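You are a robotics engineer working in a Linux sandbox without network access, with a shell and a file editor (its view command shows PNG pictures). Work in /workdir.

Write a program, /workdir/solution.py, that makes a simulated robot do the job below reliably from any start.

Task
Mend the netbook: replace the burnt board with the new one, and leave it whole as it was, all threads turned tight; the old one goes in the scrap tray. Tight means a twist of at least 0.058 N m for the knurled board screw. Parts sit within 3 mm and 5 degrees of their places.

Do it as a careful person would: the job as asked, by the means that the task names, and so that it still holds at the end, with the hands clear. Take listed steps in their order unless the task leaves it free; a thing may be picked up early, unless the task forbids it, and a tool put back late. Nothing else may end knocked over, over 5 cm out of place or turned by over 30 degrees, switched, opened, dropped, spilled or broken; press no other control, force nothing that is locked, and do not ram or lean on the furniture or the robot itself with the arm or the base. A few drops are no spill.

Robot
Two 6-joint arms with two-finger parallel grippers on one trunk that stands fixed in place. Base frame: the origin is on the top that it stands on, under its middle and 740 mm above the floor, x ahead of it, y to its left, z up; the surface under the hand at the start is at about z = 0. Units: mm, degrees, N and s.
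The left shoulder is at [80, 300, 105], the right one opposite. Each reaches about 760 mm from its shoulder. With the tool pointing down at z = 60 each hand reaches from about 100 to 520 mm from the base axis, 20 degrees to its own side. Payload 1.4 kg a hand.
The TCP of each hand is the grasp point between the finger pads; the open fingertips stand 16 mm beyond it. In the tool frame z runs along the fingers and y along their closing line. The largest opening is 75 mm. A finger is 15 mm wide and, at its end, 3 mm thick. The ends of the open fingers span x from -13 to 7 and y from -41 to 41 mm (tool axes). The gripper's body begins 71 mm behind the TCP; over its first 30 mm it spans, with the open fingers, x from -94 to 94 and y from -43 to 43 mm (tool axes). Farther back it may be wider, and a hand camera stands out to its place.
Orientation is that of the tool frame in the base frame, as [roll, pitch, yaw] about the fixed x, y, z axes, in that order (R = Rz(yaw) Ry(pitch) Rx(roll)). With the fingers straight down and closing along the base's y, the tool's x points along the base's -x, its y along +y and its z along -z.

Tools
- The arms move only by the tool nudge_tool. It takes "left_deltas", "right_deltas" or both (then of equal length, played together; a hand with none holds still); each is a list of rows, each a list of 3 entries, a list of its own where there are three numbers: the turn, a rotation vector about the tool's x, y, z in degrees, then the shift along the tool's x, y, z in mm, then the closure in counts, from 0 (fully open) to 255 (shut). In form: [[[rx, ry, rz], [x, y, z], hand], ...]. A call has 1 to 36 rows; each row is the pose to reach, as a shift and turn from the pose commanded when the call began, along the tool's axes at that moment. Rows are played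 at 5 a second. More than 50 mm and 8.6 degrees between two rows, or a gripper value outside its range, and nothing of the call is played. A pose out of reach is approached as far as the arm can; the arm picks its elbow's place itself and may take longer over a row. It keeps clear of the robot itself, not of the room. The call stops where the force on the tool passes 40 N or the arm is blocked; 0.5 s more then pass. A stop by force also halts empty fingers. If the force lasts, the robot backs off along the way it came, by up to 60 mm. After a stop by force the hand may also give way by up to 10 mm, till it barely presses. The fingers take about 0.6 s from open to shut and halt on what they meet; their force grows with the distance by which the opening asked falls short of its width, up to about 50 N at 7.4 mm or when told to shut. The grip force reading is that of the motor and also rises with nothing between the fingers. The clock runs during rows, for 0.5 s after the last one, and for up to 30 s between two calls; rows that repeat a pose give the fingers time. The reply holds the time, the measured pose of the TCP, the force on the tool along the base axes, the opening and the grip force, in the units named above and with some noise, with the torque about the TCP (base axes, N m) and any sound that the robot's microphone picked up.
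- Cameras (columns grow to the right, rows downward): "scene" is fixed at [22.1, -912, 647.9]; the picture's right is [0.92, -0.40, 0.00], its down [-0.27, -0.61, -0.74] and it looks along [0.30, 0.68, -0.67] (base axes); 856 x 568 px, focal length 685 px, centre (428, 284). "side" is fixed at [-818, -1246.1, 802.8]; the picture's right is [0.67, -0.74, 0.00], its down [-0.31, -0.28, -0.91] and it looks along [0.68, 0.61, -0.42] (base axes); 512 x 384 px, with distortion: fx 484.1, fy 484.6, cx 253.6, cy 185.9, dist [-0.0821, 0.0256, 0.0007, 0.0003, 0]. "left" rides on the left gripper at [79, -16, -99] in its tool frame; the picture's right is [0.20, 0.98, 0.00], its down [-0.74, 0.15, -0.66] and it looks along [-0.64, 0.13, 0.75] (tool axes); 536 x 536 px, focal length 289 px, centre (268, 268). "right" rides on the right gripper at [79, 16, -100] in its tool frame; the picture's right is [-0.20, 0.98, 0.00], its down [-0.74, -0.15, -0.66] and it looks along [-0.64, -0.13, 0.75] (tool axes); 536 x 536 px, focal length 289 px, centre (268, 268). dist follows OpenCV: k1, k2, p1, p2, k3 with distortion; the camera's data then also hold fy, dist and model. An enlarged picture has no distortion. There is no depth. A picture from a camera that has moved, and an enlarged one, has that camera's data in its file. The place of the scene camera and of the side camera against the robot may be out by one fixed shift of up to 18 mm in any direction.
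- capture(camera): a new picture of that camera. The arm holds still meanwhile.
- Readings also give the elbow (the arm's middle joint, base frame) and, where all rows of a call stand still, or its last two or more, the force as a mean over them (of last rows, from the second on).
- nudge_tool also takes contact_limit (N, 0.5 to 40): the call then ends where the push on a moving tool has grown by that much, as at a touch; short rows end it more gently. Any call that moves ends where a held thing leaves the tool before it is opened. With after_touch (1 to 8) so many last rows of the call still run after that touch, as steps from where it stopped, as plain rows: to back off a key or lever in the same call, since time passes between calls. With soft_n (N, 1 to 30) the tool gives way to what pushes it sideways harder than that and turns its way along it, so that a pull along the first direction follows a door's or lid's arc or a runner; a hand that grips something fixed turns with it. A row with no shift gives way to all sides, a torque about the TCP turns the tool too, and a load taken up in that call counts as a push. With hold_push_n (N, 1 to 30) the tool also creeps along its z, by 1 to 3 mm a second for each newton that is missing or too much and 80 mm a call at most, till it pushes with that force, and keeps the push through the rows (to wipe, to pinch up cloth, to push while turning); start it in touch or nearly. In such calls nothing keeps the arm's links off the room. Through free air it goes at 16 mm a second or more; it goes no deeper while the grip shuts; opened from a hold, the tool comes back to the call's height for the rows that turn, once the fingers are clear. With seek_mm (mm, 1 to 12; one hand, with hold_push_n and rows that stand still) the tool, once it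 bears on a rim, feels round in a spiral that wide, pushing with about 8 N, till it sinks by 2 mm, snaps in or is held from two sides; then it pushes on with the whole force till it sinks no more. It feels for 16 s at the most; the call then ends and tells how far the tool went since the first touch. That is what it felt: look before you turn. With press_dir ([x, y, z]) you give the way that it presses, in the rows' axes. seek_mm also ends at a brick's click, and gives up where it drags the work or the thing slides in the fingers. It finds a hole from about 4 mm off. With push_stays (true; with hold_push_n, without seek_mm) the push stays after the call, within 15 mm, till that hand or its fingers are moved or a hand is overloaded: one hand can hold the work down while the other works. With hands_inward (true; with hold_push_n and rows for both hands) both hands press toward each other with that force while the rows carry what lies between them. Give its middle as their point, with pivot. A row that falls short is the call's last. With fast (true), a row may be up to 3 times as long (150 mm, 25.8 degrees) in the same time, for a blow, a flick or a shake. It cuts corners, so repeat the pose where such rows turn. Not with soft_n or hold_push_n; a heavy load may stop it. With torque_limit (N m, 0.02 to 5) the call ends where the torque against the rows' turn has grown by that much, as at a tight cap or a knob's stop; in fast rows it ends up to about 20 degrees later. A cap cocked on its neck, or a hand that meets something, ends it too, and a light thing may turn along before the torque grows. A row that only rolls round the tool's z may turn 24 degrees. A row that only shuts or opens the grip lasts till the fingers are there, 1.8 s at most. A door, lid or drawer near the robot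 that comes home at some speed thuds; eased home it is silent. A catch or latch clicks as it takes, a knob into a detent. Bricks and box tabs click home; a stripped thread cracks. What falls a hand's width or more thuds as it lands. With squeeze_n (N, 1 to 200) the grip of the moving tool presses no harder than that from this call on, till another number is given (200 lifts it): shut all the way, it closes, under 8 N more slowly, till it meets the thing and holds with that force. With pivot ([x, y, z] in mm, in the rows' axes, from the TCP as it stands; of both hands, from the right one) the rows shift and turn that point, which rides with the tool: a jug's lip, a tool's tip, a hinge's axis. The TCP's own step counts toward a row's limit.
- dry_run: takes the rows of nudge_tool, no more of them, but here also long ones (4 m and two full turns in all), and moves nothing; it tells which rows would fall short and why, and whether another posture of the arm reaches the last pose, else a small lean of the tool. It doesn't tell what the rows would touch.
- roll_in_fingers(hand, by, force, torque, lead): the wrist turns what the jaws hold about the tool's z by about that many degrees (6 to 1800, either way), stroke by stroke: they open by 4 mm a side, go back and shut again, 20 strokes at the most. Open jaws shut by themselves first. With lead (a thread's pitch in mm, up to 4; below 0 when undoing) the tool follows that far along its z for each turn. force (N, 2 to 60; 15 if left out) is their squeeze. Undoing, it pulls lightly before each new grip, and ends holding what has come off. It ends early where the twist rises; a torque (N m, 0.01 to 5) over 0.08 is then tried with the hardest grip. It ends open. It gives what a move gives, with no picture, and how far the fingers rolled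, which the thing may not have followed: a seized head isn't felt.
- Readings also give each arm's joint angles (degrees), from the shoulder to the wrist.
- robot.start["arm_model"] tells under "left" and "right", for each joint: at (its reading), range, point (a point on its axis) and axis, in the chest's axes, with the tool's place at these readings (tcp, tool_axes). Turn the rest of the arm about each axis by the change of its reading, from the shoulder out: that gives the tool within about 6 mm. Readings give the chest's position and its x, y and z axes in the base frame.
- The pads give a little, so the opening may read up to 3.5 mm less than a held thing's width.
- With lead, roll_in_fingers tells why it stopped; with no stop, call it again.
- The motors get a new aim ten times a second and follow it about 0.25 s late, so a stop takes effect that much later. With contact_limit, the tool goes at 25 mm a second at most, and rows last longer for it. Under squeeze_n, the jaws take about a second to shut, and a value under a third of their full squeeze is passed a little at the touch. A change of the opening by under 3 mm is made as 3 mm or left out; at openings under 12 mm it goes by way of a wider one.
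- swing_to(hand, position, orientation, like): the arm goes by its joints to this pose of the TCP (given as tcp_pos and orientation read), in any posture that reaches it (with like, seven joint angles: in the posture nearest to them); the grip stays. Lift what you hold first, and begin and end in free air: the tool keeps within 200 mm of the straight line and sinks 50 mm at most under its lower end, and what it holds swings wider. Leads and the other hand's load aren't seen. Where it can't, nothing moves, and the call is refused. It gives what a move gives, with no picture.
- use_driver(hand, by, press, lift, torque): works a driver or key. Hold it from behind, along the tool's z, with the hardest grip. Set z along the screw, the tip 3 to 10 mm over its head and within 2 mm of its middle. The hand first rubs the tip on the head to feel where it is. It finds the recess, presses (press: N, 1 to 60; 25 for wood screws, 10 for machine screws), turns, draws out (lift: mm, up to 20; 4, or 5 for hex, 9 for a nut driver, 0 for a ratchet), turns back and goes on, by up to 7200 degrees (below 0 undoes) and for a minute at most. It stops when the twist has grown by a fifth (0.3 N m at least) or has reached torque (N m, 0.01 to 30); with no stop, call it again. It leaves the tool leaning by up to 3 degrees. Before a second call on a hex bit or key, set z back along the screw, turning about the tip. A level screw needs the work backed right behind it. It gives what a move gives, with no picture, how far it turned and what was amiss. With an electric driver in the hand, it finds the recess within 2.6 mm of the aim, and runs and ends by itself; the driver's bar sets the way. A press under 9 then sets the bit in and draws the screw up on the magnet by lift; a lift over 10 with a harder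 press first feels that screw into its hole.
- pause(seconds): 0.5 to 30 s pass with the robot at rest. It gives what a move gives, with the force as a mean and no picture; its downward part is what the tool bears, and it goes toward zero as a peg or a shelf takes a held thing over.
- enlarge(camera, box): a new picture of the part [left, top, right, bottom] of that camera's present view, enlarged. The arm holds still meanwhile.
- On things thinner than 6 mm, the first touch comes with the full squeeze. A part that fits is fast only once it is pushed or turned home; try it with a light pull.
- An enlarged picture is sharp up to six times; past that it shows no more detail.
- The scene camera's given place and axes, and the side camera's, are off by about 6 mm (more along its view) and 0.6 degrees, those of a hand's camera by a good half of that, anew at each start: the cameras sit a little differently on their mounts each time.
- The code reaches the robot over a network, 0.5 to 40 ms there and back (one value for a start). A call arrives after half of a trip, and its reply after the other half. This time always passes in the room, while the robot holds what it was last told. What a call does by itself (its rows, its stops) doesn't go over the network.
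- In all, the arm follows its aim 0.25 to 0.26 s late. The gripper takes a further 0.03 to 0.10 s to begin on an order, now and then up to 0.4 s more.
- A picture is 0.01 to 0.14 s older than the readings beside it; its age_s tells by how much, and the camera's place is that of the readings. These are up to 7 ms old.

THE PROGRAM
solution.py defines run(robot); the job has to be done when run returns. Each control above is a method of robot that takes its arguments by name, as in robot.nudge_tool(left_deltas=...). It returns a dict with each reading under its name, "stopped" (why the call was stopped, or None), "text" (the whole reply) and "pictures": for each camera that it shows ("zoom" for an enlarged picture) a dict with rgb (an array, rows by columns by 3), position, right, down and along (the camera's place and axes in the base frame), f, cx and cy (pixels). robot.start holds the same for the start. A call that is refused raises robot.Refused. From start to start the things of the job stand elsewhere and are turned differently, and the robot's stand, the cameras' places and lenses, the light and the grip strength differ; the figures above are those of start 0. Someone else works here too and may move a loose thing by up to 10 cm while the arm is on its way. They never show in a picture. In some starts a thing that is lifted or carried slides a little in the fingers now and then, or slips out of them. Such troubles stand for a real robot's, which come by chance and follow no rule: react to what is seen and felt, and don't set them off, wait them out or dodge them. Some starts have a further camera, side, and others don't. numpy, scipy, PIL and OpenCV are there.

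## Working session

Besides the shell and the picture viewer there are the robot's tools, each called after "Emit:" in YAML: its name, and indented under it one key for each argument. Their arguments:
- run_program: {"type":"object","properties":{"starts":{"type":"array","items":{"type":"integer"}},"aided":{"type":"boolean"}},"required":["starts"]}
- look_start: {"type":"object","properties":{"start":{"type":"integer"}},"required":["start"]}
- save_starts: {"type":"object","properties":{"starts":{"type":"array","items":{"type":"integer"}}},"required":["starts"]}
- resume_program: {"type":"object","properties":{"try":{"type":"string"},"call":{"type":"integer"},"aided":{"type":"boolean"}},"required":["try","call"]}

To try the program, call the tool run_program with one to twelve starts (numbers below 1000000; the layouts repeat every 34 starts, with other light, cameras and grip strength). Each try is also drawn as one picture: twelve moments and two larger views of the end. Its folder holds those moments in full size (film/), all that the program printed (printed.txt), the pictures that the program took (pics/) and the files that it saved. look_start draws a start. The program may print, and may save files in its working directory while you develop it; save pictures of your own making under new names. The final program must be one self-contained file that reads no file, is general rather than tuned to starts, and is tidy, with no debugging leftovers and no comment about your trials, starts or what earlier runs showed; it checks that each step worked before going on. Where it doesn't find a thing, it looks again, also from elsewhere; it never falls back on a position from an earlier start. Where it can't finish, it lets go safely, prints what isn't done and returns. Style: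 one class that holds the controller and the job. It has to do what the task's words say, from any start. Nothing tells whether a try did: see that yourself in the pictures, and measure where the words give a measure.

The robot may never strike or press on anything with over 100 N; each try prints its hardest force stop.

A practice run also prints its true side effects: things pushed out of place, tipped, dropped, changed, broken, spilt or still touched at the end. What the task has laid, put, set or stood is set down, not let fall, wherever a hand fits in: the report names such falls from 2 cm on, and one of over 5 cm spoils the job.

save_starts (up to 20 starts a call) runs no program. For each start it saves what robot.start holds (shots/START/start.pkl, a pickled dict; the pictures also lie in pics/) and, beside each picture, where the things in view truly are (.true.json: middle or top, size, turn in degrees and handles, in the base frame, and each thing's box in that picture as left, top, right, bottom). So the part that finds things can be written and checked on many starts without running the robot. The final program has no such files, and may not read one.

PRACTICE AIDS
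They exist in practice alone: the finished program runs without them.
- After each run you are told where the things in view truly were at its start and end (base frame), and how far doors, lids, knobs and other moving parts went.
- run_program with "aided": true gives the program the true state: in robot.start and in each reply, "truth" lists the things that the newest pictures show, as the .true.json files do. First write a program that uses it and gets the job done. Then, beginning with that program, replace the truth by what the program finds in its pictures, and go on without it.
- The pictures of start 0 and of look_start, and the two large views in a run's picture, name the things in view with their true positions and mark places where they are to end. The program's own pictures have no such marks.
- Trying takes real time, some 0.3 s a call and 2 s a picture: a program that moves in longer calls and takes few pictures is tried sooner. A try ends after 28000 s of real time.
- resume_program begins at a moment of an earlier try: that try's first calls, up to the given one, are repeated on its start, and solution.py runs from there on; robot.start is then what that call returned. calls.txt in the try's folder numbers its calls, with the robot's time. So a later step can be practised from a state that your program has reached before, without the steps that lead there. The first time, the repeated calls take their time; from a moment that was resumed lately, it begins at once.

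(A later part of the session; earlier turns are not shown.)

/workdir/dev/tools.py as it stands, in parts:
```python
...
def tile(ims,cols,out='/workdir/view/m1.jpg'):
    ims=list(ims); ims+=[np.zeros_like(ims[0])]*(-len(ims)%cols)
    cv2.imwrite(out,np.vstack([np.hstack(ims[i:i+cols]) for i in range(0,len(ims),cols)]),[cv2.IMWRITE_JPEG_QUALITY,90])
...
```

```bash
cd /workdir; cat src/g_screws.py; cat dev/harness.py dev/x.py dev/x2.py dev/build.sh dev/tr.sh dev/trouble.sh
```

```text
    # ---------------------------------------------------------------------------- screws

    def choose_hole(self, screw, holder):
        """Make a screw's hole in a board or in the rack the one to work at. Gives the hand's easiest yaw there."""
        if holder is self.rack and self.rack.missed:
            self.find_rack()
        screw.hole = apply(holder.pose, holder.holes[screw.index])
        screw.landmark = self.rack if holder is self.rack else self.netbook
        return self.bearing(screw.hole)

    @staticmethod
    def height_of(screw):
        """How high a screw's head stands over its hole."""
        return screw.pose[2, 3] - screw.hole[2] - HEAD

    @staticmethod
    def on_head(screw, height, yaw):
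        """The tool's pose for gripping a screw whose head stands this high."""
        x, y, z = screw.hole
        return pinch(x, y, z + max(2.3, height + 1.5), yaw)

    def stroke_ends(self, screw):
        """The least and the greatest yaw of the strokes at a screw."""
        middle = self.bearing(screw.hole)
        middle += np.mean([self.joints_for(self.on_head(screw, 0, middle + turn))[5] for turn in (-100, 100)])
        return middle - STROKE / 2, middle + STROKE / 2

    def see_head(self, screw):
        """Measure a screw's place and turn in an enlarged picture. Gives by how much it had turned."""
        for zoom, radius in ((5, 4), (4, 6)):
            view = self.look(screw.pose[:3, 3], zoom)
            view.hidden[:] = 0
            pose = find_cross(view, screw.pose, radius)
            if pose is not None:
                break
        else:
            raise RuntimeError('the %s is not where it should be' % screw.name)
        ray = pose[:3, 3] - view.camera[:3, 3]
        trust = (1, 1, 1) if screw is self.load else (1, 1, 0.05)
        pose[:3, 3] += ray * np.dot(trust * ray, screw.pose[:3, 3] - pose[:3, 3]) / np.dot(trust * ray, ray)
        turn, screw.pose = wrap(yaw_of(pose) - yaw_of(screw.pose)), pose
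        if screw is self.load:
            self.grip = inv(self.hand) @ pose
        return turn

    def hover(self, screw, height, yaw):
        self.travel(raised(self.on_head(screw, height, yaw), 20))
        self.fingers(ROUND_HEAD)
        self.line_up(lambda: raised(self.on_head(screw, height, yaw), 16), 1.8, landmark=screw.landmark, radius=5)

    def locate(self, screw, height, yaw):
        """Measure a screw that stands in its hole, from this yaw or else from others. Gives the one that served."""
        for side in (yaw, self.bearing(screw.hole) + 45, self.bearing(screw.hole) - 45):
            self.hover(screw, height, side)
            screw.pose = flat(*screw.hole) @ flat(z=height + HEAD)
            with suppress(RuntimeError):
                self.see_head(screw)
                return side
        raise RuntimeError('the %s does not stand in its hole' % screw.name)

    def straddle(self, screw, height, yaw):
        """Bring the open fingers round the head of a screw."""
        if self.locate(screw, height, yaw) != yaw:
            self.hover(screw, height, yaw)
        goal = self.on_head(screw, self.height_of(screw), yaw)
        self.move(goal, 5)
        self.line_up(lambda: goal, 0.7, landmark=screw.landmark, radius=5)
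        self.see_head(screw)

    def roll(self, screw, heights, yaws, opening, **limits):
        """Shut or open the fingers, and then turn them about a screw's axis. Gives the yaw that they reach."""
        count = int(abs(yaws[1] - yaws[0]) / (23 if opening else 16)) + 2
        rows = [self.aim_for(self.on_head(screw, height, yaw))
                for height, yaw in np.linspace((heights[0], yaws[0]), (heights[1], yaws[1]), count)[1:]]
        self.opening = opening
        self.send([self.command] + rows, fast=True, squeeze_n=55, **limits)
        return np.mean(yaws) + wrap(yaw_of(self.hand) - np.mean(yaws))

    def stroke(self, screw, start, end, **limits):
        """Grip a screw and turn it. Gives the yaw that the fingers reach."""
        height = self.height_of(screw)
        after = float(np.clip(height + PITCH * (end - start) / 360, 0, PITCH * TURNS))
        reached = self.roll(screw, (height, after), (start, end), 0, **limits)
        if not 6 < self.width < 12:
            raise RuntimeError('the fingers lost the head of the %s' % screw.name)
        screw.pose = flat(*screw.hole) @ flat(z=after + HEAD, yaw=yaw_of(screw.pose) + reached - start)
        screw.undone += (reached - start) / 360
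        return reached

    def turn_back(self, screw, reached, start):
        """Let go of a screw, turn the fingers back, and see how far it had followed them."""
        height = self.height_of(screw)
        self.roll(screw, (height, height), (reached, start), ROUND_HEAD)
        self.line_up(lambda: self.on_head(screw, height, start), 1.5, landmark=screw.landmark, radius=0)
        screw.undone += self.see_head(screw) / 360

    def twist(self, screw, yaw):
        """Turn a seated screw on in small steps until it is well tight. Gives the twist beyond the wrist's friction."""
        idle, turning = [], []
        for step in range(26):
            self.roll(screw, (0, 0), (yaw - 6 * step, yaw - 6 * step - 6), ROUND_HEAD if step < 6 else 0)
            (idle if step < 6 else turning).append(self.reply['right_moment'][2])
            if len(turning) >= 4 and np.mean(turning[-4:]) - np.mean(idle) > 1.6 * TIGHT:
                break
        self.fingers(ROUND_HEAD)
        return np.mean(turning[-max(4, len(turning) // 2):]) - np.mean(idle)

    def lift_screw(self, screw):
        """Grip the screw between the fingers and pull lightly. Tells whether it came out."""
        self.hold(screw, 10, 45)
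        pose = screw.pose
        self.observe(landmark=screw.landmark)
        screw.pose = pose
        self.see_head(screw)
        start = self.hand
        for _ in range(5):
            self.send([raised(self.command, 2)])
            if self.upthrust < -9:
                break
        self.see_head(screw)
        if screw.pose[2, 3] - pose[2, 3] < 4:
            self.move(start)
            self.load, screw.pose = None, pose
            self.fingers(ROUND_HEAD)
            return False
        screw.undone = TURNS
        self.move(raised(start, 20), 5)
        return True

    def insert(self, screw, yaw, depth):
        """Put the shank of the screw in the fingers this deep into its hole.

        A first touch beside the hole gives its height, and so how far along the line of sight it truly is.
        """
        aim = screw.hole

        def above(height, shift):
            upright = flat(*aim, yaw) @ flat(*shift, height + SHANK + HEAD)
            return upright @ flat(yaw=-yaw_of(inv(self.grip))) @ inv(self.grip)

        def touch(height, shift, tolerance):
            self.move(above(height, shift), 5)
            self.line_up(lambda: above(height, shift), tolerance, landmark=screw.landmark, radius=0)
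            self.press(3, depth + height + 4)
            self.observe(landmark=screw.landmark)
            self.see_head(screw)
            return self.height_of(screw) - SHANK

        self.travel(above(12, BESIDE))
        self.observe(landmark=screw.landmark)
        self.see_head(screw)
        surface = touch(4, BESIDE, 1.2)
        ray = (self.hand @ self.mount)[:3, 3] - screw.hole
        aim = screw.hole + ray * surface / ray[2]
        for shift in SEARCH:
            self.move(raised(self.hand, 5), 5)
            if touch(2.8, shift, 0.45) < surface - 0.62 * depth:
                return
        raise RuntimeError('the %s does not go into its hole' % screw.name)

    def undo(self, screw):
        """Unscrew a screw from the burnt board, and end holding it."""
        self.choose_hole(screw, self.burnt)
        if self.load and self.lift_screw(screw):
            return
        low, high = self.stroke_ends(screw)
        self.straddle(screw, PITCH * min(screw.undone, TURNS), low)
        while screw.undone < 2 * TURNS:
            reached = self.stroke(screw, low, high)
            if screw.undone > TURNS - 0.5 and self.lift_screw(screw):
                return
            self.turn_back(screw, reached, low)
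        raise RuntimeError('the %s does not come loose' % screw.name)

    def store(self, screw):
        """Stand the screw that the fingers hold in the rack."""
        yaw = self.choose_hole(screw, self.rack)
        if self.load:
            self.insert(screw, yaw, SHANK)
            self.let_go()
        self.locate(screw, 0, yaw)

    def set_screw(self, screw):
        """Take a screw from the rack, put it into its hole in the new board and start its thread."""
        if screw.undone >= TURNS:
            if not self.load:
                self.straddle(screw, 0, self.choose_hole(screw, self.rack))
                if not self.lift_screw(screw):
                    raise RuntimeError('the %s does not come out of the rack' % screw.name)
            yaw = self.choose_hole(screw, self.new)
            self.insert(screw, yaw, SHANK - PITCH * TURNS)
            low, _ = self.stroke_ends(screw)
            pressed = self.hand[2, 3] - self.on_head(screw, 0, yaw)[2, 3] - 1.5
            screw.undone = TURNS + (low - yaw) / 360
            self.roll(screw, (pressed, pressed), (yaw, low), 0)
        if self.load and self.lift_screw(screw):
            raise RuntimeError('the thread of the %s did not take' % screw.name)

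    def tighten(self, screw):
        """Turn a screw down onto the new board, by the count of its turns or until it resists, and then tight."""
        low, high = self.stroke_ends(screw)
        self.straddle(screw, PITCH * max(screw.undone, 0), high)
        resists = False
        for _ in range(24):
            if screw.undone > (0.1 if resists else -0.05):
                reached = self.stroke(screw, high, max(low, high - 360 * (screw.undone + 0.1)), torque_limit=0.07)
                resists = self.reply['stopped']
                self.turn_back(screw, reached, high)
            elif self.twist(screw, high) > 1.15 * TIGHT:
                return
            else:
                self.straddle(screw, 0, high)
        raise RuntimeError('the %s does not draw tight' % screw.name)


# ======== development harness
import pickle, time, os, traceback, sys
np.set_printoptions(precision=2,suppress=True,linewidth=220)
TR=open('trace.txt','w',buffering=1); SPY=[None]
def tr(*a): print(SPY[0].n,*a,file=TR)
class Spy:
    def __init__(s,robot,n=0): s._r=robot; s.start=robot.start; s.Refused=robot.Refused; s.n=n; s.log=[]; s.job=None; s.truth=None; SPY[0]=s
    def __getattr__(s,name):
        def call(**k):
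            j=s.job; cmd=j.command.copy(); s.n+=1
            r=getattr(s._r,name)(**k); s.truth=r.get('truth')
            e=dict(n=s.n,name=name,args=k,cmd=cmd,reply={a:b for a,b in r.items() if a not in('pictures','text') and not a.startswith('left')})
            if r.get('heard') or r.get('stopped'): tr('!!',r.get('heard'),r.get('stopped'))
            odd=[l for l in r['text'].split('\n') if l and not l.startswith(('left_','right_','clock','chest','right joints allow','heard'))]
            if odd and name not in ('capture','enlarge') and 'every row' not in odd[0]: tr('??',odd)
            if r.get('pictures'):
                p=dict(list(r['pictures'].values())[0]); os.makedirs('v',exist_ok=True); cv2.imwrite('v/%d.jpg'%s.n,p.pop('rgb')[...,::-1],[cv2.IMWRITE_JPEG_QUALITY,96,cv2.IMWRITE_JPEG_SAMPLING_FACTOR,0x111111])
                e.update(pic=p,hand=j.hand,mount=j.mount,joints=j.joints,width=j.width)
            s.log.append(e); return r
        return call
    def true(s,name): return [(t['centre'],t['yaw'],t['tilt']) for t in s.truth or [] if name in t['name'] and 'centre' in t]
def P6(T): return None if T is None else np.r_[T[:3,3],tilt_of(T),yaw_of(T)]
FITS=[]
_fit=fit
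def fit(*a,**k):
    f=_fit(*a,**k); FITS.append('%d/%.2f'%(f.count,f.share)); return f
_best=best_fit
def best_fit(*a,**k):
    n=len(FITS); f=_best(*a,**k); first=FITS[n]; del FITS[n:]; s='%d/%.2f'%(f.count,f.share); FITS.append(s if s==first else first+'>'+s); return f
def traced(name,after):
    if not hasattr(NetbookRepair,name): return
    orig=getattr(NetbookRepair,name)
    def w(j,*a,**k):
        n=len(FITS); pre=SimpleNamespace(hand=j.hand,grip=j.grip,n=SPY[0].n,poses=[getattr(x,'pose',None) for x in a])
        try: r=orig(j,*a,**k)
        except RuntimeError as e: tr('  ',name,'FAILED',e,FITS[n:][-6:]); raise
        tr('  ',name,*after(j,pre,a,r,' '.join(FITS[n:][-3:]))); return r
    setattr(NetbookRepair,name,w)
traced('calibrate_camera',lambda j,p,a,r,f:(f,j.mount[:3,3]))
traced('take_bearings',lambda j,p,a,r,f:(f,gap(j.hand,p.hand),'at',P6(j.hand)))
traced('refit',lambda j,p,a,r,f:(a[1].name,f,gap(a[1].pose,p.poses[1]),'at',P6(a[1].pose)))
traced('spot',lambda j,p,a,r,f:(a[1].name,r,f,P6(a[1].pose) if r else ''))
traced('see_head',lambda j,p,a,r,f:(f,gap(a[0].pose,p.poses[0]),'at',P6(a[0].pose),'grip',j.grip[:3,3] if j.load else ''))
traced('line_up',lambda j,p,a,r,f:('calls',SPY[0].n-p.n,gap(a[0](),j.hand)))
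traced('press',lambda j,p,a,r,f:(a,'calls',SPY[0].n-p.n,gap(j.hand,p.hand)[:3],'F',j.reply['right_contact_force'],'over %.1f'%(j.read[2,3]-j.command[2,3]),r))
traced('travel',lambda j,p,a,r,f:(P6(a[0]),'miss',gap(a[0],j.hand)[:3],'lag',j.lag,'F',j.reply['right_contact_force']))
traced('hold',lambda j,p,a,r,f:(a[0].name,j.width,j.reply['right_finger_force']))
traced('roll',lambda j,p,a,r,f:(P6(j.hand),j.width,j.reply['right_finger_force'],'F',j.reply['right_contact_force'],'Mz',j.reply['right_moment'][2],'t',j.reply['clock']))
traced('choose_place',lambda j,p,a,r,f:(P6(r),j.room_at(apply(r,footprint(j.load)),j.load).min()))
traced('twist',lambda j,p,a,r,f:(r,'calls',SPY[0].n-p.n,'undone %.2f'%a[0].undone,setattr(a[0],'twist',r) or ''))
_print=print
def print(*a,**k):
    _print(*a,**k)
    if not k: tr('PRINT',*a)
traced('lift_screw',lambda j,p,a,r,f:(r,))
def checkpoint(job,label):
    pickle.dump({k:v for k,v in vars(job).items() if k!='robot'},open('state_%d.pkl'%job.robot.n,'wb')); tr('## checkpoint',label,'t',job.reply['clock'])
def session(robot,body,resume=None):
    spy=Spy(robot,resume[1] if resume else 0)
    if resume:
        job=NetbookRepair.__new__(NetbookRepair); vars(job).update(pickle.load(open('/workdir/runs/%s/state_%d.pkl'%resume,'rb'))); job.robot=spy
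        for items,m in (([job.battery],BATTERY),([job.cooler],COOLER),([job.burnt,job.new],BOARD),([job.rack],RACK),([job.tray],TRAY),(job.screws,SCREW)):
            for it in items: vars(it).update(m)
    else: job=NetbookRepair(spy)
    spy.job=job; t=time.time()
    try: body(job)
    except Exception: print(traceback.format_exc()[-200:]); tr(traceback.format_exc())
    checkpoint(job,'end'); pickle.dump(spy.log,open('log.pkl','wb')); print('real time',round(time.time()-t),'cpu',round(time.process_time()))
def whole(j,until=None,skip=()):
    j.done=getattr(j,'done',[])
    for step in j.steps():
        if step[0] in j.done or any(s in step[0] for s in skip): continue
        tr('====',step[0])
        if not j.attempt(*step): print('GAVE UP at',step[0]); checkpoint(j,'gave up'); j.attempt('withdrawing',j.withdraw); return
        j.done.append(step[0]); checkpoint(j,'after '+step[0])
        if until and until in step[0]: return
    j.withdraw(); print('mended; twists',[round(float(getattr(s,'twist',0)),3) for s in j.screws])
def run(robot): session(robot,whole)
def run(robot): session(robot,lambda j:whole(j,'tightening screw 3'),('026_start174',289))
#!/bin/bash
# usage: build.sh [extra dev files...]
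cd /workdir; cat src/*.py "$@" > solution.py; python3 -m py_compile solution.py
#!/bin/bash
# tr.sh run from to [grep -v pattern]
awk -v a=$2 -v b=$3 '$1>=a && $1<=b' /workdir/runs/$1/trace.txt | grep -v "${4:-xxxxx}" | sed -e 's/  */ /g; s/\[ /[/g; s/take_bearings/tb/' | cut -c1-150
#!/bin/bash
# trouble.sh run pattern before after
grep -B${3:-6} -A${4:-2} "PRINT.*$2" /workdir/runs/$1/trace.txt | sed -e 's/  */ /g; s/\[ /[/g; s/take_bearings/tb/; s/ lag \[[^]]*\]//' | cut -c1-150
```

```bash
cd /workdir; for r in 246 290 305 257; do echo == $r; cat runs/031_start$r/printed.txt | head -20; done; dev/trouble.sh 031_start246 "out of reach" 14 3 | head -50
```

```text
== 246
Trouble in tightening the first screw: a pose is out of reach.
Trouble in tightening the first screw: a pose is out of reach.
Trouble in tightening the first screw: a pose is out of reach.
Trouble in tightening the first screw: a pose is out of reach.
Trouble in tightening the first screw: a pose is out of reach.
Trouble in tightening the first screw: a pose is out of reach.
GAVE UP at tightening the first screw
real time 524 cpu 41
== 290
Trouble in fitting the new board: the new board slipped out of the fingers.
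Trouble in fitting the battery: the battery is not where it was last seen.
Trouble in fitting the battery: a pose is out of reach.
Trouble in fitting the battery: the battery is not where it was last seen.
Trouble in fitting the battery: the battery is not where it was last seen.
Trouble in fitting the battery: the battery is not where it was last seen.
Trouble in fitting the battery: the battery is not where it was last seen.
GAVE UP at fitting the battery
Trouble in withdrawing: a pose is out of reach.
Trouble in withdrawing: a pose is out of reach.
Trouble in withdrawing: a pose is out of reach.
Trouble in withdrawing: a pose is out of reach.
Trouble in withdrawing: a pose is out of reach.
Trouble in withdrawing: a pose is out of reach.
real time 926 cpu 74
== 305
Trouble in clearing the screw rack: the new board slipped out of the fingers.
Trouble in clearing the screw rack: the new board is not where it was last seen.
Trouble in clearing the screw rack: the new board is not where it was last seen.
Trouble in clearing the screw rack: the new board is not where it was last seen.
Trouble in clearing the screw rack: the new board is not where it was last seen.
Trouble in clearing the screw rack: the new board is not where it was last seen.
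GAVE UP at clearing the screw rack
real time 173 cpu 45
== 257
Trouble in storing the third screw: the third screw slipped out of the fingers.
Trouble in storing the third screw: the third screw does not stand in its hole.
Trouble in storing the third screw: the third screw does not stand in its hole.
Trouble in storing the third screw: the third screw does not stand in its hole.
Trouble in storing the third screw: the third screw does not stand in its hole.
Trouble in storing the third screw: the third screw does not stand in its hole.
GAVE UP at storing the third screw
real time 462 cpu 34
567 line_up calls 9 [-0.16 -0.6 -0.5 -0.01 0.25 -0.03]
573 press (3, 9.8) calls 6 [-0.1 -0.1 -6.69] F [1.6, 0.9, 7.7] over 2.2 False
574 tb 392/0.72 [0.31 -0.06 0.2 -0.09 0.06 0.02] at [6.89 100.3 35.3 0.56 11.34]
575 see_head 56/1.00 56/1.00 [0. -0.02 -0. 0. -0. -0.39] at [6.05 99.89 30.49 0.38 -25.93] grip [0.95 -0.23 4.8 ]
576 roll [5.42 98.92 34.84 0.01 -104.06] 8.2 43.9 F [1.6, -1.1, 4.0] Mz 0.06 t 615.2
577 hold first screw 8.2 43.5
578 tb 476/0.73 [-0.61 -1.06 -0.23 -0.09 0.1 -0.3 ] at [4.81 97.96 34.61 0.09 -104.36]
579 see_head 56/1.00 56/1.00 [-0.37 -0.53 0.48 0. 0.01 -1.21] at [5.06 99.48 30.52 0.29 -142.54] grip [1.53 -0.13 4.08]
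582 see_head 56/1.00 56/1.00 [0. -0.01 0.01 0. 0. -0.42] at [5.06 99.45 31.22 0.18 -143.06] grip [1.53 -0.12 4.08]
584 lift_screw False
584 ## checkpoint after setting the first screw t 619.4
584 ==== tightening the first screw
585 ?? ["right hand out of reach, approached as far as the arm can: row 20 (row 20: the arm would meet the robot's body; short by 2.0 mm and 4.0 degre
585 travel FAILED a pose is out of reach []
585 PRINT Trouble in tightening the first screw: a pose is out of reach.
586 ?? ["right hand out of reach, approached as far as the arm can: row 2 (row 2: the arm would meet the robot's body; short by 2.0 mm and 6.0 degrees
586 travel FAILED a pose is out of reach []
586 PRINT Trouble in tightening the first screw: a pose is out of reach.
587 ?? ["right hand out of reach, approached as far as the arm can: row 2 (row 2: the arm would meet the robot's body; short by 2.0 mm and 6.0 degrees
587 travel FAILED a pose is out of reach []
587 PRINT Trouble in tightening the first screw: a pose is out of reach.
588 ?? ["right hand out of reach, approached as far as the arm can: row 2 (row 2: the arm would meet the robot's body; short by 2.0 mm and 6.0 degrees
588 travel FAILED a pose is out of reach []
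588 PRINT Trouble in tightening the first screw: a pose is out of reach.
589 ?? ["right hand out of reach, approached as far as the arm can: row 2 (row 2: the arm would meet the robot's body; short by 2.0 mm and 6.0 degrees
589 travel FAILED a pose is out of reach []
589 PRINT Trouble in tightening the first screw: a pose is out of reach.
590 ?? ["right hand out of reach, approached as far as the arm can: row 2 (row 2: the arm would meet the robot's body; short by 2.0 mm and 6.0 degrees
590 travel FAILED a pose is out of reach []
590 PRINT Trouble in tightening the first screw: a pose is out of reach.
590 PRINT GAVE UP at tightening the first screw
590 ## checkpoint gave up t 628.8
591 ## checkpoint end t 630.2
```

```bash
cd /workdir; grep '??' runs/031_start246/trace.txt | cut -c1-600 | head -8; grep -n "undoing the first" -A12 runs/031_start246/trace.txt | cut -c1-220 | head -30; cat dev/tools.py
```

```text
585 ?? ["right hand out of reach, approached as far as the arm can: row 20 (row 20: the arm would meet the robot's body; short by 2.0 mm and 4.0 degrees)"]
586 ?? ["right hand out of reach, approached as far as the arm can: row 2 (row 2: the arm would meet the robot's body; short by 2.0 mm and 6.0 degrees)"]
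587 ?? ["right hand out of reach, approached as far as the arm can: row 2 (row 2: the arm would meet the robot's body; short by 2.0 mm and 6.0 degrees)"]
588 ?? ["right hand out of reach, approached as far as the arm can: row 2 (row 2: the arm would meet the robot's body; short by 2.0 mm and 6.0 degrees)"]
589 ?? ["right hand out of reach, approached as far as the arm can: row 2 (row 2: the arm would meet the robot's body; short by 2.0 mm and 6.0 degrees)"]
590 ?? ["right hand out of reach, approached as far as the arm can: row 2 (row 2: the arm would meet the robot's body; short by 2.0 mm and 6.0 degrees)"]
108:122 ==== undoing the first screw
109-123    travel [   4.82   99.32   53.5     0.   -104.63] miss [ 0.88 -0.75 -0.12] lag [-0.31  0.04  0.03 -0.21 -0.05  0.16] F [0.6, 0.5, 2.2]
110-125    take_bearings 509/0.67 [-0.76 -1.28 -0.56 -0.2   0.26  0.09] at [   2.49   98.09   52.24    0.73 -104.33]
111-127    take_bearings 495/0.66 [-0.04  0.01  0.21 -0.09  0.03  0.13] at [   5.14   98.55   49.19    0.24 -104.88]
112-127    line_up calls 3 [-0.32  0.77  0.31  0.1   0.22  0.25]
113-128    see_head 56/1.00 56/1.00 [ 0.1  -0.05 -0.01  0.   -0.   -0.41] at [ 5.1  99.95 28.29  0.   -0.41] grip 
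114-130    take_bearings 458/0.70 [ 0.12  0.14  0.02 -0.05 -0.02 -0.01] at [   4.29   98.4    33.6     0.28 -104.99]
115-132    take_bearings 454/0.71 [ 0.09 -1.05  0.11  0.02 -0.03 -0.33] at [   3.68   98.76   31.99    0.42 -104.93]
116-134    take_bearings 458/0.70 [-0.1   0.17 -0.35  0.08  0.03  0.04] at [   5.07  100.03   33.45    0.06 -104.48]
117-134    line_up calls 5 [-0.25 -0.71  0.05 -0.01 -0.06 -0.14]
118-135    see_head 56/1.00 56/1.00 [-0.1   0.05 -0.07  0.   -0.   -0.07] at [  5.   100.    28.22   0.    -0.48] grip 
119-136    roll [  5.    99.12  33.87   0.49 119.51] 7.9 56.0 F [1.1, -0.9, 3.6] Mz -0.08 t 176.2
120-137    roll [   5.98   98.43   33.16    0.25 -104.58] 19.0 0.1 F [3.2, 0.2, 1.1] Mz 0.06 t 179.1
--
176:192 ## checkpoint after undoing the first screw t 252.1
177-192 ==== storing the first screw
178-193    travel [-43.54 239.19  47.25   0.71  53.15] miss [ 0.6  -0.13  0.09] lag [-0.21 -0.11  0.08 -0.19  0.05  0.07] F [0.1, -0.2, 1.7]
179-194    take_bearings 167/1.00 [-0.06  3.05 -1.4  -1.19  0.25 -0.5 ] at [-44.21 242.38  45.75   2.04  52.83]
180-195    see_head 56/1.00 56/1.00 [ 0.01 -0.    0.   -0.   -0.   -0.18] at [-44.95 241.09  40.24   1.35  17.46] grip [ 1.3  -0.11  5.56]
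181-197    take_bearings 156/1.00 [-0.22 -0.28  0.01 -0.18 -0.02  0.08] at [-43.92 239.46  38.71   1.2   52.69]
182-197    line_up calls 1 [ 0.37 -0.27  0.54  0.49 -0.06  0.46]
183-200    press (3, 14.0) calls 3 [-0.11 -0.72 -3.1 ] F [-2.0, -0.1, 5.6] over 1.0 False
184-201    take_bearings 144/1.00 [-0.05  0.08  0.26 -0.01 -0.05 -0.05] at [-44.07 238.82  35.86   1.2   52.64]
185-202    see_head 56/1.00 56/1.00 [ 0.    0.    0.   -0.   -0.   -0.03] at [-44.78 237.61  30.33   0.49  17.25] grip [ 1.29 -0.11  5.56]
186-205    take_bearings 148/1.00 [-0.13  0.23 -0.25 -0.05 -0.13 -0.02] at [-41.65 236.18  37.97   0.78  52.91]
187-207    take_bearings 148/1.00 [-0.   -0.03  0.15  0.03 -0.06  0.04] at [-40.95 236.07  38.21   0.76  52.85]
188-209    take_bearings 159/0.99 [ 0.14  0.17 -0.09  0.06  0.    0.01] at [-38.93 237.46  39.19   0.41  53.06]
import pickle,json,time,glob,sys
from scipy.optimize import least_squares
for f in sorted(glob.glob('/workdir/src/[abc]_*.py')): exec(open(f).read())
np.set_printoptions(precision=2,suppress=True,linewidth=200)
_logs={}
def rundir(run): return glob.glob('/workdir/runs/%s*'%run)[0] if not glob.glob('/workdir/runs/%s'%run) else '/workdir/runs/%s'%run
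def getlog(run):
    if run not in _logs: _logs[run]={e['n']:e for e in pickle.load(open(rundir(run)+'/log.pkl','rb'))}
    return _logs[run]
def getview(run,n,mask=True):
    e=getlog(run)[n]; p=dict(e['pic'],rgb=cv2.imread(glob.glob(rundir(run)+'/v/%d.*'%n)[0])[...,::-1]); h=e['hand']
    v=make_view(p,h@e['mount']); v.rgb=p['rgb']; v.hand=h; v.mount=e['mount']; v.width=e['width']
    if mask:
        for sign in (-1,1):
            for part in (FINGER[1:7], np.vstack([FINGER[[0, 1, 6, 7]], FINGER_ROOT])): hide(v, apply(h, finger(part, sign, e['width'])))
        hide(v, apply(h, corners(-43, 0, 104, 130, -95, -69)))
    return v
def overlay(v,items,s=1.5):
    im=cv2.resize(v.rgb[...,::-1],None,fx=s,fy=s,interpolation=cv2.INTER_CUBIC)
    for o,T in items:
        rows,px,n,sc=in_sight(v,o,T)
        if not len(px): continue
        off,ok=edge_offsets(v,rows[:,6:9],px,n,np.maximum(.8*sc,1.5)); ok&=abs(off/sc)<1.6*np.maximum(.25,.5/sc)
        for u,k in zip((px+.5)*s,ok): cv2.circle(im,(int(u[0]),int(u[1])),1,(255,255,0) if k else (0,0,255),-1)
    return im
def tile(ims,cols,out='/workdir/view/m1.jpg'):
    ims=list(ims); ims+=[np.zeros_like(ims[0])]*(-len(ims)%cols)
    cv2.imwrite(out,np.vstack([np.hstack(ims[i:i+cols]) for i in range(0,len(ims),cols)]),[cv2.IMWRITE_JPEG_QUALITY,90])
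def shape_fit(views,fn,x0,spans=(5,3,2,1,.8),prior=.02):
    """fn(x)->outline with a constant number of rows"""
    x=np.array(x0,float)
    for span in spans:
        O=fn(x); O=np.c_[O,np.arange(len(O))]; M=[]
        for v in views:
            rows,px,n,sc=in_sight(v,O,np.eye(4))
            if len(rows)==0: continue
            off,ok=edge_offsets(v,rows[:,6:9],px,n,np.maximum(span*sc,1.5)); M.append((v,rows[ok,10].astype(int),(px+off[:,None]*n)[ok],n[ok],sc[ok]))
        def res(y):
            P=fn(y)[:,:3]; return np.concatenate([np.sum((project(v,P[i])[0]-e)*n,1)/sc for v,i,e,n,sc in M]+[(y-x0)*prior])
        s=least_squares(res,x,loss='cauchy',f_scale=span/4); x=s.x
    return x,len(s.fun),float(np.median(abs(s.fun)))
def urect(col,x,y,dx,dy,z,side=ANY,n=20,trim=.08,omit=()):
    O=rectangle(col,0,0,1,1,0,side,trim,(1-2*trim)/n,omit); O[:,:3]=O[:,:3]*[dx,dy,1]+[x,y,z]; return O
def ucirc(col,x,y,r,z,side=ANY):
    O=circle(col,0,0,1,0,side,.3); O[:,:3]=O[:,:3]*r+[x,y,z]; return O
import re
def trace_poses(run,what):
    """(n, pose, hand) for each refit of this thing in a trace"""
    out=[]; hands={}
    for l in open(rundir(run)+'/trace.txt'):
        m=re.match(r'(\d+) +take_bearings .* at \[(.*)\]',l)
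        if m: hands[int(m[1])]=np.array(m[2].split(),float)
        m=re.match(r'(\d+) +refit %s .* at \[(.*)\]'%what,l)
        if m: p=np.array(m[2].split(),float); out.append((int(m[1]),flat(*p[:3],p[4]),int(m[1]) not in hands))
    return out
def good_views(run,least=500,lo=0,hi=9999,step=1):
    """views of the netbook with their camera corrected"""
    out=[]; last=None
    for l in open(rundir(run)+'/trace.txt'):
        m=re.match(r'(\d+) +take_bearings (\d+)/\S+ \[.* at \[(.*)\]',l)
        if m and int(m[2])>least and lo<=int(m[1])<=hi:
            p=np.array(m[3].split(),float)
            if last is None or norm(p-last)>12:
                last=p; v=getview(run,int(m[1])); f=fit(v,np.vstack([CASE,placed(BOARD['seat'],BOARD['outline'])]),np.eye(4),(4,2),6,v.hand[:3,3]); v.camera=inv(f.pose)@v.camera; v.n=int(m[1])
                if f.share>.55: out.append(v)
    return out[::step]
def state(run,n=None):
    f=sorted(glob.glob(rundir(run)+'/state_*.pkl'),key=lambda p:int(p.split('_')[-1][:-4])); f=[p for p in f if n is None or int(p.split('_')[-1][:-4])<=n]
    return SimpleNamespace(**pickle.load(open(f[-1],'rb')))
```

```bash
cd /workdir; grep -n "fitting the battery" -A60 runs/031_start290/trace.txt | sed -e 's/  */ /g; s/\[ /[/g' | cut -c1-260 | head -90
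```

```text
817:934 ==== fitting the battery
818-935 travel [-180.77 -334.22 110. 0. -73.61] miss [-3.64 3.23 0.35] lag [-0.58 -0.53 0.82 -0. -0.16 0.33] F [-0.3, 0.9, -1.5]
819-937 spot battery True 70/0.41>105/0.61 63/0.58 78/0.45 [-160.05 -567.65 -3.53 23.54 -171.85]
820-938 travel [-169.34 -522.25 100.26 30. -78.44] miss [-5.67 1.86 -0.67] lag [-0.71 -0.56 1.14 -0.35 -0.04 0.22] F [-1.6, 8.2, -1.9]
821-939 spot battery True 85/0.49 110/0.64 47/0.27>107/0.62 [-108.1 -536.51 16.02 12.2 -171.4 ]
822-940 travel [-112. -524.95 73.68 19.63 -82.41] miss [-3.26 2.94 -1.21] lag [-0.54 -1.67 3.52 -1.53 -0.22 0.48] F [-3.0, 7.9, -2.0]
823-941 refit FAILED the battery is not where it was last seen ['6/0.03>14/0.08']
824:941 PRINT Trouble in fitting the battery: the battery is not where it was last seen.
825-942 travel [-116.71 -509.63 106.79 20. -72.25] miss [-5.14 1.67 -0.65] lag [-0.63 -1.8 3.64 -1.63 0.14 -0.41] F [-2.7, 8.0, -3.3]
826-944 spot battery True 109/0.63>116/0.67 96/0.81 55/0.32 [-70.6 -567.71 38.91 3.65 -176.94]
827-944 travel FAILED a pose is out of reach []
828:944 PRINT Trouble in fitting the battery: a pose is out of reach.
829-945 travel [-86.74 -524.27 100.26 30. -69.62] miss [-2.33 -0.43 2.79] lag [-0.49 -0.98 1.42 -0.63 0.13 -0.15] F [2.8, -8.1, 2.2]
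830-946 spot battery True 116/0.67>123/0.75 95/0.55 82/0.48>99/0.58 [-54.56 -564.29 15.82 3.6 -176.76]
831-947 travel [-55.96 -549.02 71.74 26.69 -86.84] miss [-3.07 1.99 -1.53] lag [-0.5 -3.32 6.91 -3.04 0.25 0.46] F [-1.4, 4.0, -0.6]
832-948 refit FAILED the battery is not where it was last seen ['6/0.03>28/0.18']
833:948 PRINT Trouble in fitting the battery: the battery is not where it was last seen.
834-949 travel [-71.92 -521.32 100.26 30. -68. ] miss [-2.1 -1.58 3.66] lag [-0.66 -1.22 1.74 -0.79 -0.17 -0.29] F [4.6, -7.3, 1.3]
835-951 spot battery True 96/0.56 97/0.56 114/0.66>121/0.70 [-28.22 -536.65 -10.03 19.96 -171.91]
836-952 travel [-36.27 -524.74 46.95 27.31 -85.33] miss [-0.57 -1.57 1.44] lag [-0.59 -1.12 1.97 -1.12 -0.21 0.18] F [2.5, -4.7, 0.9]
837-953 refit FAILED the battery is not where it was last seen ['9/0.06>18/0.11']
838:953 PRINT Trouble in fitting the battery: the battery is not where it was last seen.
839-954 travel [-48.22 -494.84 100.26 30. -64.44] miss [-1.3 -1.49 2.58] lag [-0.53 -1.15 1.7 -0.84 0.2 -0.32] F [2.7, -7.0, 1.3]
840-956 spot battery True 96/0.56>124/0.72 107/0.66 76/0.44>84/0.49 [-42.59 -526.17 31.84 11. 177.1 ]
841-957 travel [-38.33 -509.26 84.95 28.37 -93.95] miss [-1.36 1.22 -1.55] lag [-0.42 -1.29 2.76 -0.93 0.37 0.41] F [-3.0, 3.9, -0.3]
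842-958 refit FAILED the battery is not where it was last seen ['55/0.32>62/0.37']
843:958 PRINT Trouble in fitting the battery: the battery is not where it was last seen.
844-959 travel [-61.93 -484.06 100.26 30. -65.33] miss [0.63 -2.08 2.85] lag [-0.55 -0.98 1.38 -0.77 -0.22 -0.19] F [4.0, -6.5, 1.4]
845-961 spot battery True 120/0.70 114/0.66>121/0.70 70/0.41>120/0.70 [-27.59 -503.93 -8.09 17.07 -174.47]
846-962 travel [-34.76 -493.44 48.16 19.1 -86.6 ] miss [-0.87 0.24 1.55] lag [-0.69 -1.4 2.31 -0.94 -0.42 0.31] F [3.0, -9.2, 1.5]
847-963 refit FAILED the battery is not where it was last seen ['5/0.05>7/0.05']
848:963 PRINT Trouble in fitting the battery: the battery is not where it was last seen.
849:963 PRINT GAVE UP at fitting the battery
850-963 ## checkpoint gave up t 1162.9
851-963 PRINT Trouble in withdrawing: a pose is out of reach.
852-963 PRINT Trouble in withdrawing: a pose is out of reach.
853-963 PRINT Trouble in withdrawing: a pose is out of reach.
854-963 PRINT Trouble in withdrawing: a pose is out of reach.
855-963 PRINT Trouble in withdrawing: a pose is out of reach.
856-963 PRINT Trouble in withdrawing: a pose is out of reach.
857-963 ## checkpoint end t 1162.9
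858-963 PRINT real time 926 cpu 74
```

```bash
cd /workdir; grep "==== clearing" -A70 runs/031_start305/trace.txt | sed -e 's/  */ /g; s/\[ /[/g' | cut -c1-220 | head -70
```

```text
38 ==== clearing the screw rack
39 travel [95.84 176.16 110.07 10. 30. ] miss [-0.88 2.4 -0.42] lag [0.33 0.28 -0.33 0.17 0. 0.14] F [-6.6, -3.0, -2.7]
40 spot new board False 330/0.87 153/0.41 330/0.87 
41 travel [-23.8 257.46 110.07 10. 50. ] miss [1.59 1.82 1.86] lag [0.15 0.29 -0.83 0.18 0.22 0.01] F [4.0, 5.3, 2.1]
42 spot new board False 139/0.44>236/0.80 237/0.80 237/0.80 
43 travel [-126.18 285.53 110. 0. 66. ] miss [-0.08 -0.17 -0.91] lag [0.14 0.56 -0.58 0.48 0.2 0.12] F [-1.0, -0.9, 0.2]
44 spot new board False 75/0.17 49/0.11 42/0.10 
46 travel [-160.56 168.87 110. 0. 62. ] miss [0.06 -0.22 -0.15] lag [0.1 -0.06 -0.05 -0.08 0.18 0.27] F [1.3, 4.8, 1.7]
47 spot new board False 70/0.18 79/0.19 37/0.10 
49 travel [-51.03 67.22 110. 0. 25. ] miss [-0.73 -1.13 -1.31] lag [-0.2 0.05 0.17 -0.08 -0.13 -0. ] F [-3.7, -0.8, -0.8]
50 spot new board False 277/0.66 123/0.29 281/0.67 
51 travel [-17.37 -333.54 110.07 10. -50. ] miss [0.67 -2.91 -0.28] lag [-0.28 0.84 -1.16 0.39 -0.28 -0.17] F [-4.4, 4.7, -2.5]
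52 spot new board False 60/0.14 60/0.13 46/0.10 
53 travel [-169.36 -306.72 110. 0. -70. ] miss [0.73 1.17 0.57] lag [0.21 0.18 -0.37 0.36 0.01 0.05] F [-0.5, 2.4, -0.9]
54 spot new board False 105/0.23 97/0.22 85/0.19 
56 travel [-198.43 -226.85 110. 0. -70. ] miss [-0.11 1.2 -2. ] lag [0.08 -0.24 0.5 -0.46 -0.06 -0.02] F [0.8, -4.1, 0.6]
57 spot new board False 134/0.30 124/0.28 121/0.27 
59 travel [-355.18 -220. 110. 0. -115. ] miss [-0.27 0.57 -0.81] lag [-0.12 -0.35 0.35 -0.45 -0.06 -0.03] F [-1.1, -2.6, 1.6]
60 spot new board False 45/0.20 95/0.24>103/0.26 79/0.38>84/0.38 
61 travel [-351.36 -343.31 110. 0. -105. ] miss [0.44 2.02 -0.67] lag [-0.02 -0.08 0.31 0.04 -0.12 -0.23] F [1.7, 4.8, -1.6]
62 spot new board False 29/0.08 25/0.06 39/0.11 
63 travel [-198.95 -428.87 110.07 10. -80. ] miss [0.17 1.8 -1.16] lag [0.09 -0.37 0.85 -0.43 0.01 0.02] F [-1.4, 6.0, -1.6]
64 spot new board False 78/0.17 89/0.22 40/0.09 
65 travel [119.46 -305.89 100.26 30. -35. ] miss [1.9 0.32 0.56] lag [0.22 0.52 -0.9 0.59 0.14 0.19] F [-7.0, 5.1, -1.8]
66 spot new board False 48/0.12 40/0.09 44/0.13 
68 travel [-86.68 -139.21 110. 0. -30. ] miss [-0.94 1.32 0.74] lag [0.2 -0.04 -0.1 0.41 0.02 0.26] F [2.0, -1.6, 1.4]
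69 spot new board False 75/0.27 73/0.26 74/0.26 
70 travel [36.75 -88.04 110. 0. -10. ] miss [0.29 -0.17 -0.4 ] lag [0.17 0.36 -0.35 0.3 0.22 0.04] F [-4.2, 1.3, -1.0]
71 spot new board False 151/0.54 149/0.53 91/0.25 
72 travel [96.92 294.85 106.79 20. 42. ] miss [0.82 -0.7 -0.53] lag [-0.09 0.55 -0.82 0.64 -0.15 -0.14] F [-7.8, -7.4, -3.8]
73 spot new board True 397/0.88 397/0.88 397/0.88 [133.61 306.71 8.13 6.44 174.39]
74 travel [98.26 276.75 100.26 30. 40.29] miss [1.58 -0.12 1.55] lag [-0.05 -0.14 0.09 -0.4 0.02 -0.15] F [4.5, 4.8, 1.5]
75 spot new board True 387/0.86 387/0.86 387/0.86 [134.57 305.57 9.45 6.35 174.2 ]
76 travel [126.86 287.75 61.06 25.66 84.19] miss [-0.94 -0.08 -2.12] lag [-0.03 -0.04 0.65 -0.3 -0.38 -0.09] F [-3.9, -1.5, -0.3]
77 refit new board 386/0.85 [-0.46 -0.89 -1.34 -0.01 0.3 0.08] at [134.11 304.68 8.11 6.65 174.28]
79 refit new board 335/0.83 [0.19 0.13 0.86 0.14 -0.11 0.06] at [134.3 304.81 8.97 6.55 174.34]
81 refit new board 329/0.81 [-0.49 -0.32 -0.97 -0.11 0.12 -0.02] at [133.82 304.49 8. 6.66 174.33]
81 line_up calls 3 [-1.2 -0.55 -1.5 -0.36 0.16 -0.15]
83 refit new board 293/0.74 [-0.59 0.92 0.58 0.03 -0.1 0.09] at [133.23 305.41 8.59 6.56 174.42]
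85 refit new board 294/0.74 [-0.54 0.76 -0.03 0.21 -0.21 0.09] at [132.68 306.17 8.55 6.37 174.5 ]
87 refit new board 294/0.74 [-0.72 0.72 0.89 -0.14 0.04 0.07] at [131.97 306.89 9.44 6.4 174.57]
87 line_up calls 5 [-0.79 0.28 0.99 -0.23 0.36 0.19]
88 hold new board 11.3 31.1
90 refit new board 266/0.74 [0.02 -0.58 -0.7 -0. 0.21 0.46] at [131.62 306.51 22.87 6.42 175.06]
91 choose_place [-345.67 -322.06 0. 0. -90. ] 21.438292
92 !! None stopped in row 4 (right hand): the held thing left the tool; the commanded pose is now the measured one
92 ?? ['stopped in row 4 (right hand): the held thing left the tool; the commanded pose is now the measured one']
92 travel FAILED the new board slipped out of the fingers []
92 PRINT Trouble in clearing the screw rack: the new board slipped out of the fingers.
94 travel [60.91 287.5 106.79 20. 44.32] miss [0.72 1.11 2.25] lag [0.09 0.15 -0.58 0.22 0.08 0.25] F [1.0, 0.5, -1.7]
96 spot new board True 392/0.87 161/0.36 118/0.26>393/0.87 [131.33 302.73 8.93 6.84 176.91]
97 travel [95.89 272.87 100.26 30. 40.12] miss [0.81 0.47 1.74] lag [-0.01 -0.17 0.05 -0.33 -0.1 0.06] F [5.9, 4.9, 1.8]
98 spot new board True 392/0.87 136/0.30>158/0.35 392/0.87 [133.15 301.33 9.58 6.64 176.59]
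99 travel [97.58 271.62 100.26 30. 39.87] miss [0.8 0.11 0.95] lag [-0.02 -0.06 -0.03 -0.23 -0.06 0.01] F [-2.9, -1.6, -1.8]
100 spot new board True 390/0.86 137/0.30>155/0.34 391/0.87 [133.56 300.61 8.9 6.7 176.52]
101 travel [126.69 282.42 60.49 25.93 86.54] miss [0.06 0.2 1.61] lag [-0.01 0.01 -0.37 0.19 -0.24 -0.19] F [7.9, 4.7, 1.2]
102 refit new board 384/0.85 [-0.41 -0.51 0.02 0.1 0.11 0.19] at [133.15 300.1 8.92 6.82 176.72]
104 refit new board 326/0.80 [-2.1 -0.86 -2.47 -0.21 0.31 0.03] at [131.05 299.24 6.45 7.12 176.75]
104 line_up calls 1 [-0.69 -0.62 -1.79 -0.13 0.23 -0.06]
106 refit new board 300/0.76 [0.86 1.05 1.83 0.13 -0.15 0.11] at [131.91 300.29 8.28 6.97 176.85]
108 refit new board 298/0.75 [1.29 -0.4 -0.01 0.05 -0.07 -0.14] at [133.19 299.89 8.27 6.91 176.71]
110 refit new board 292/0.74 [-0.25 -0.42 0.23 -0. -0.03 -0.04] at [132.94 299.47 8.5 6.88 176.67]
110 line_up calls 5 [-0.13 -0.26 0.97 0.05 -0.02 -0.03]
111 hold new board 11.3 30.7
113 refit new board 261/0.74 [0.03 0.49 -0.34 -0.01 0.08 0.08] at [132.8 300.27 22.3 6.76 176.77]
114 choose_place [-345.67 -322.06 0. 0. -90. ] 21.438292
115 !! thud None
116 travel [-327.39 -330.12 59.96 24.97 179.94] miss [-0.24 -0.24 0.73] lag [0.27 -0.18 0.01 -0.1 0.45 0.34] F [-0.4, -3.8, -0.6]
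117 refit FAILED the new board is not where it was last seen ['101/0.28']
117 PRINT Trouble in clearing the screw rack: the new board is not where it was last seen.
```

```bash
cd /workdir; ls runs/031_start305 runs/031_start305/film; python3 - <<'E'
exec(open('/workdir/dev/tools.py').read())
ims=[cv2.imread('/workdir/runs/031_start305/v/%d.jpg'%n) for n in (100,113,117)]+[cv2.imread('/workdir/runs/031_start290/v/%d.jpg'%n) for n in (937,939,946)]
tile(ims,3)
E
```

```text
runs/031_start305:
calls.txt
film
film.png
log.pkl
pics
printed.txt
solution.py
state_129.pkl
state_14.pkl
state_156.pkl
state_38.pkl
trace.txt
v

runs/031_start305/film:
00_0s.png
01_13s.png
02_34s.png
03_47s.png
04_68s.png
05_81s.png
06_99s.png
07_113s.png
08_137s.png
09_153s.png
10_186s.png
11_198s.png
```

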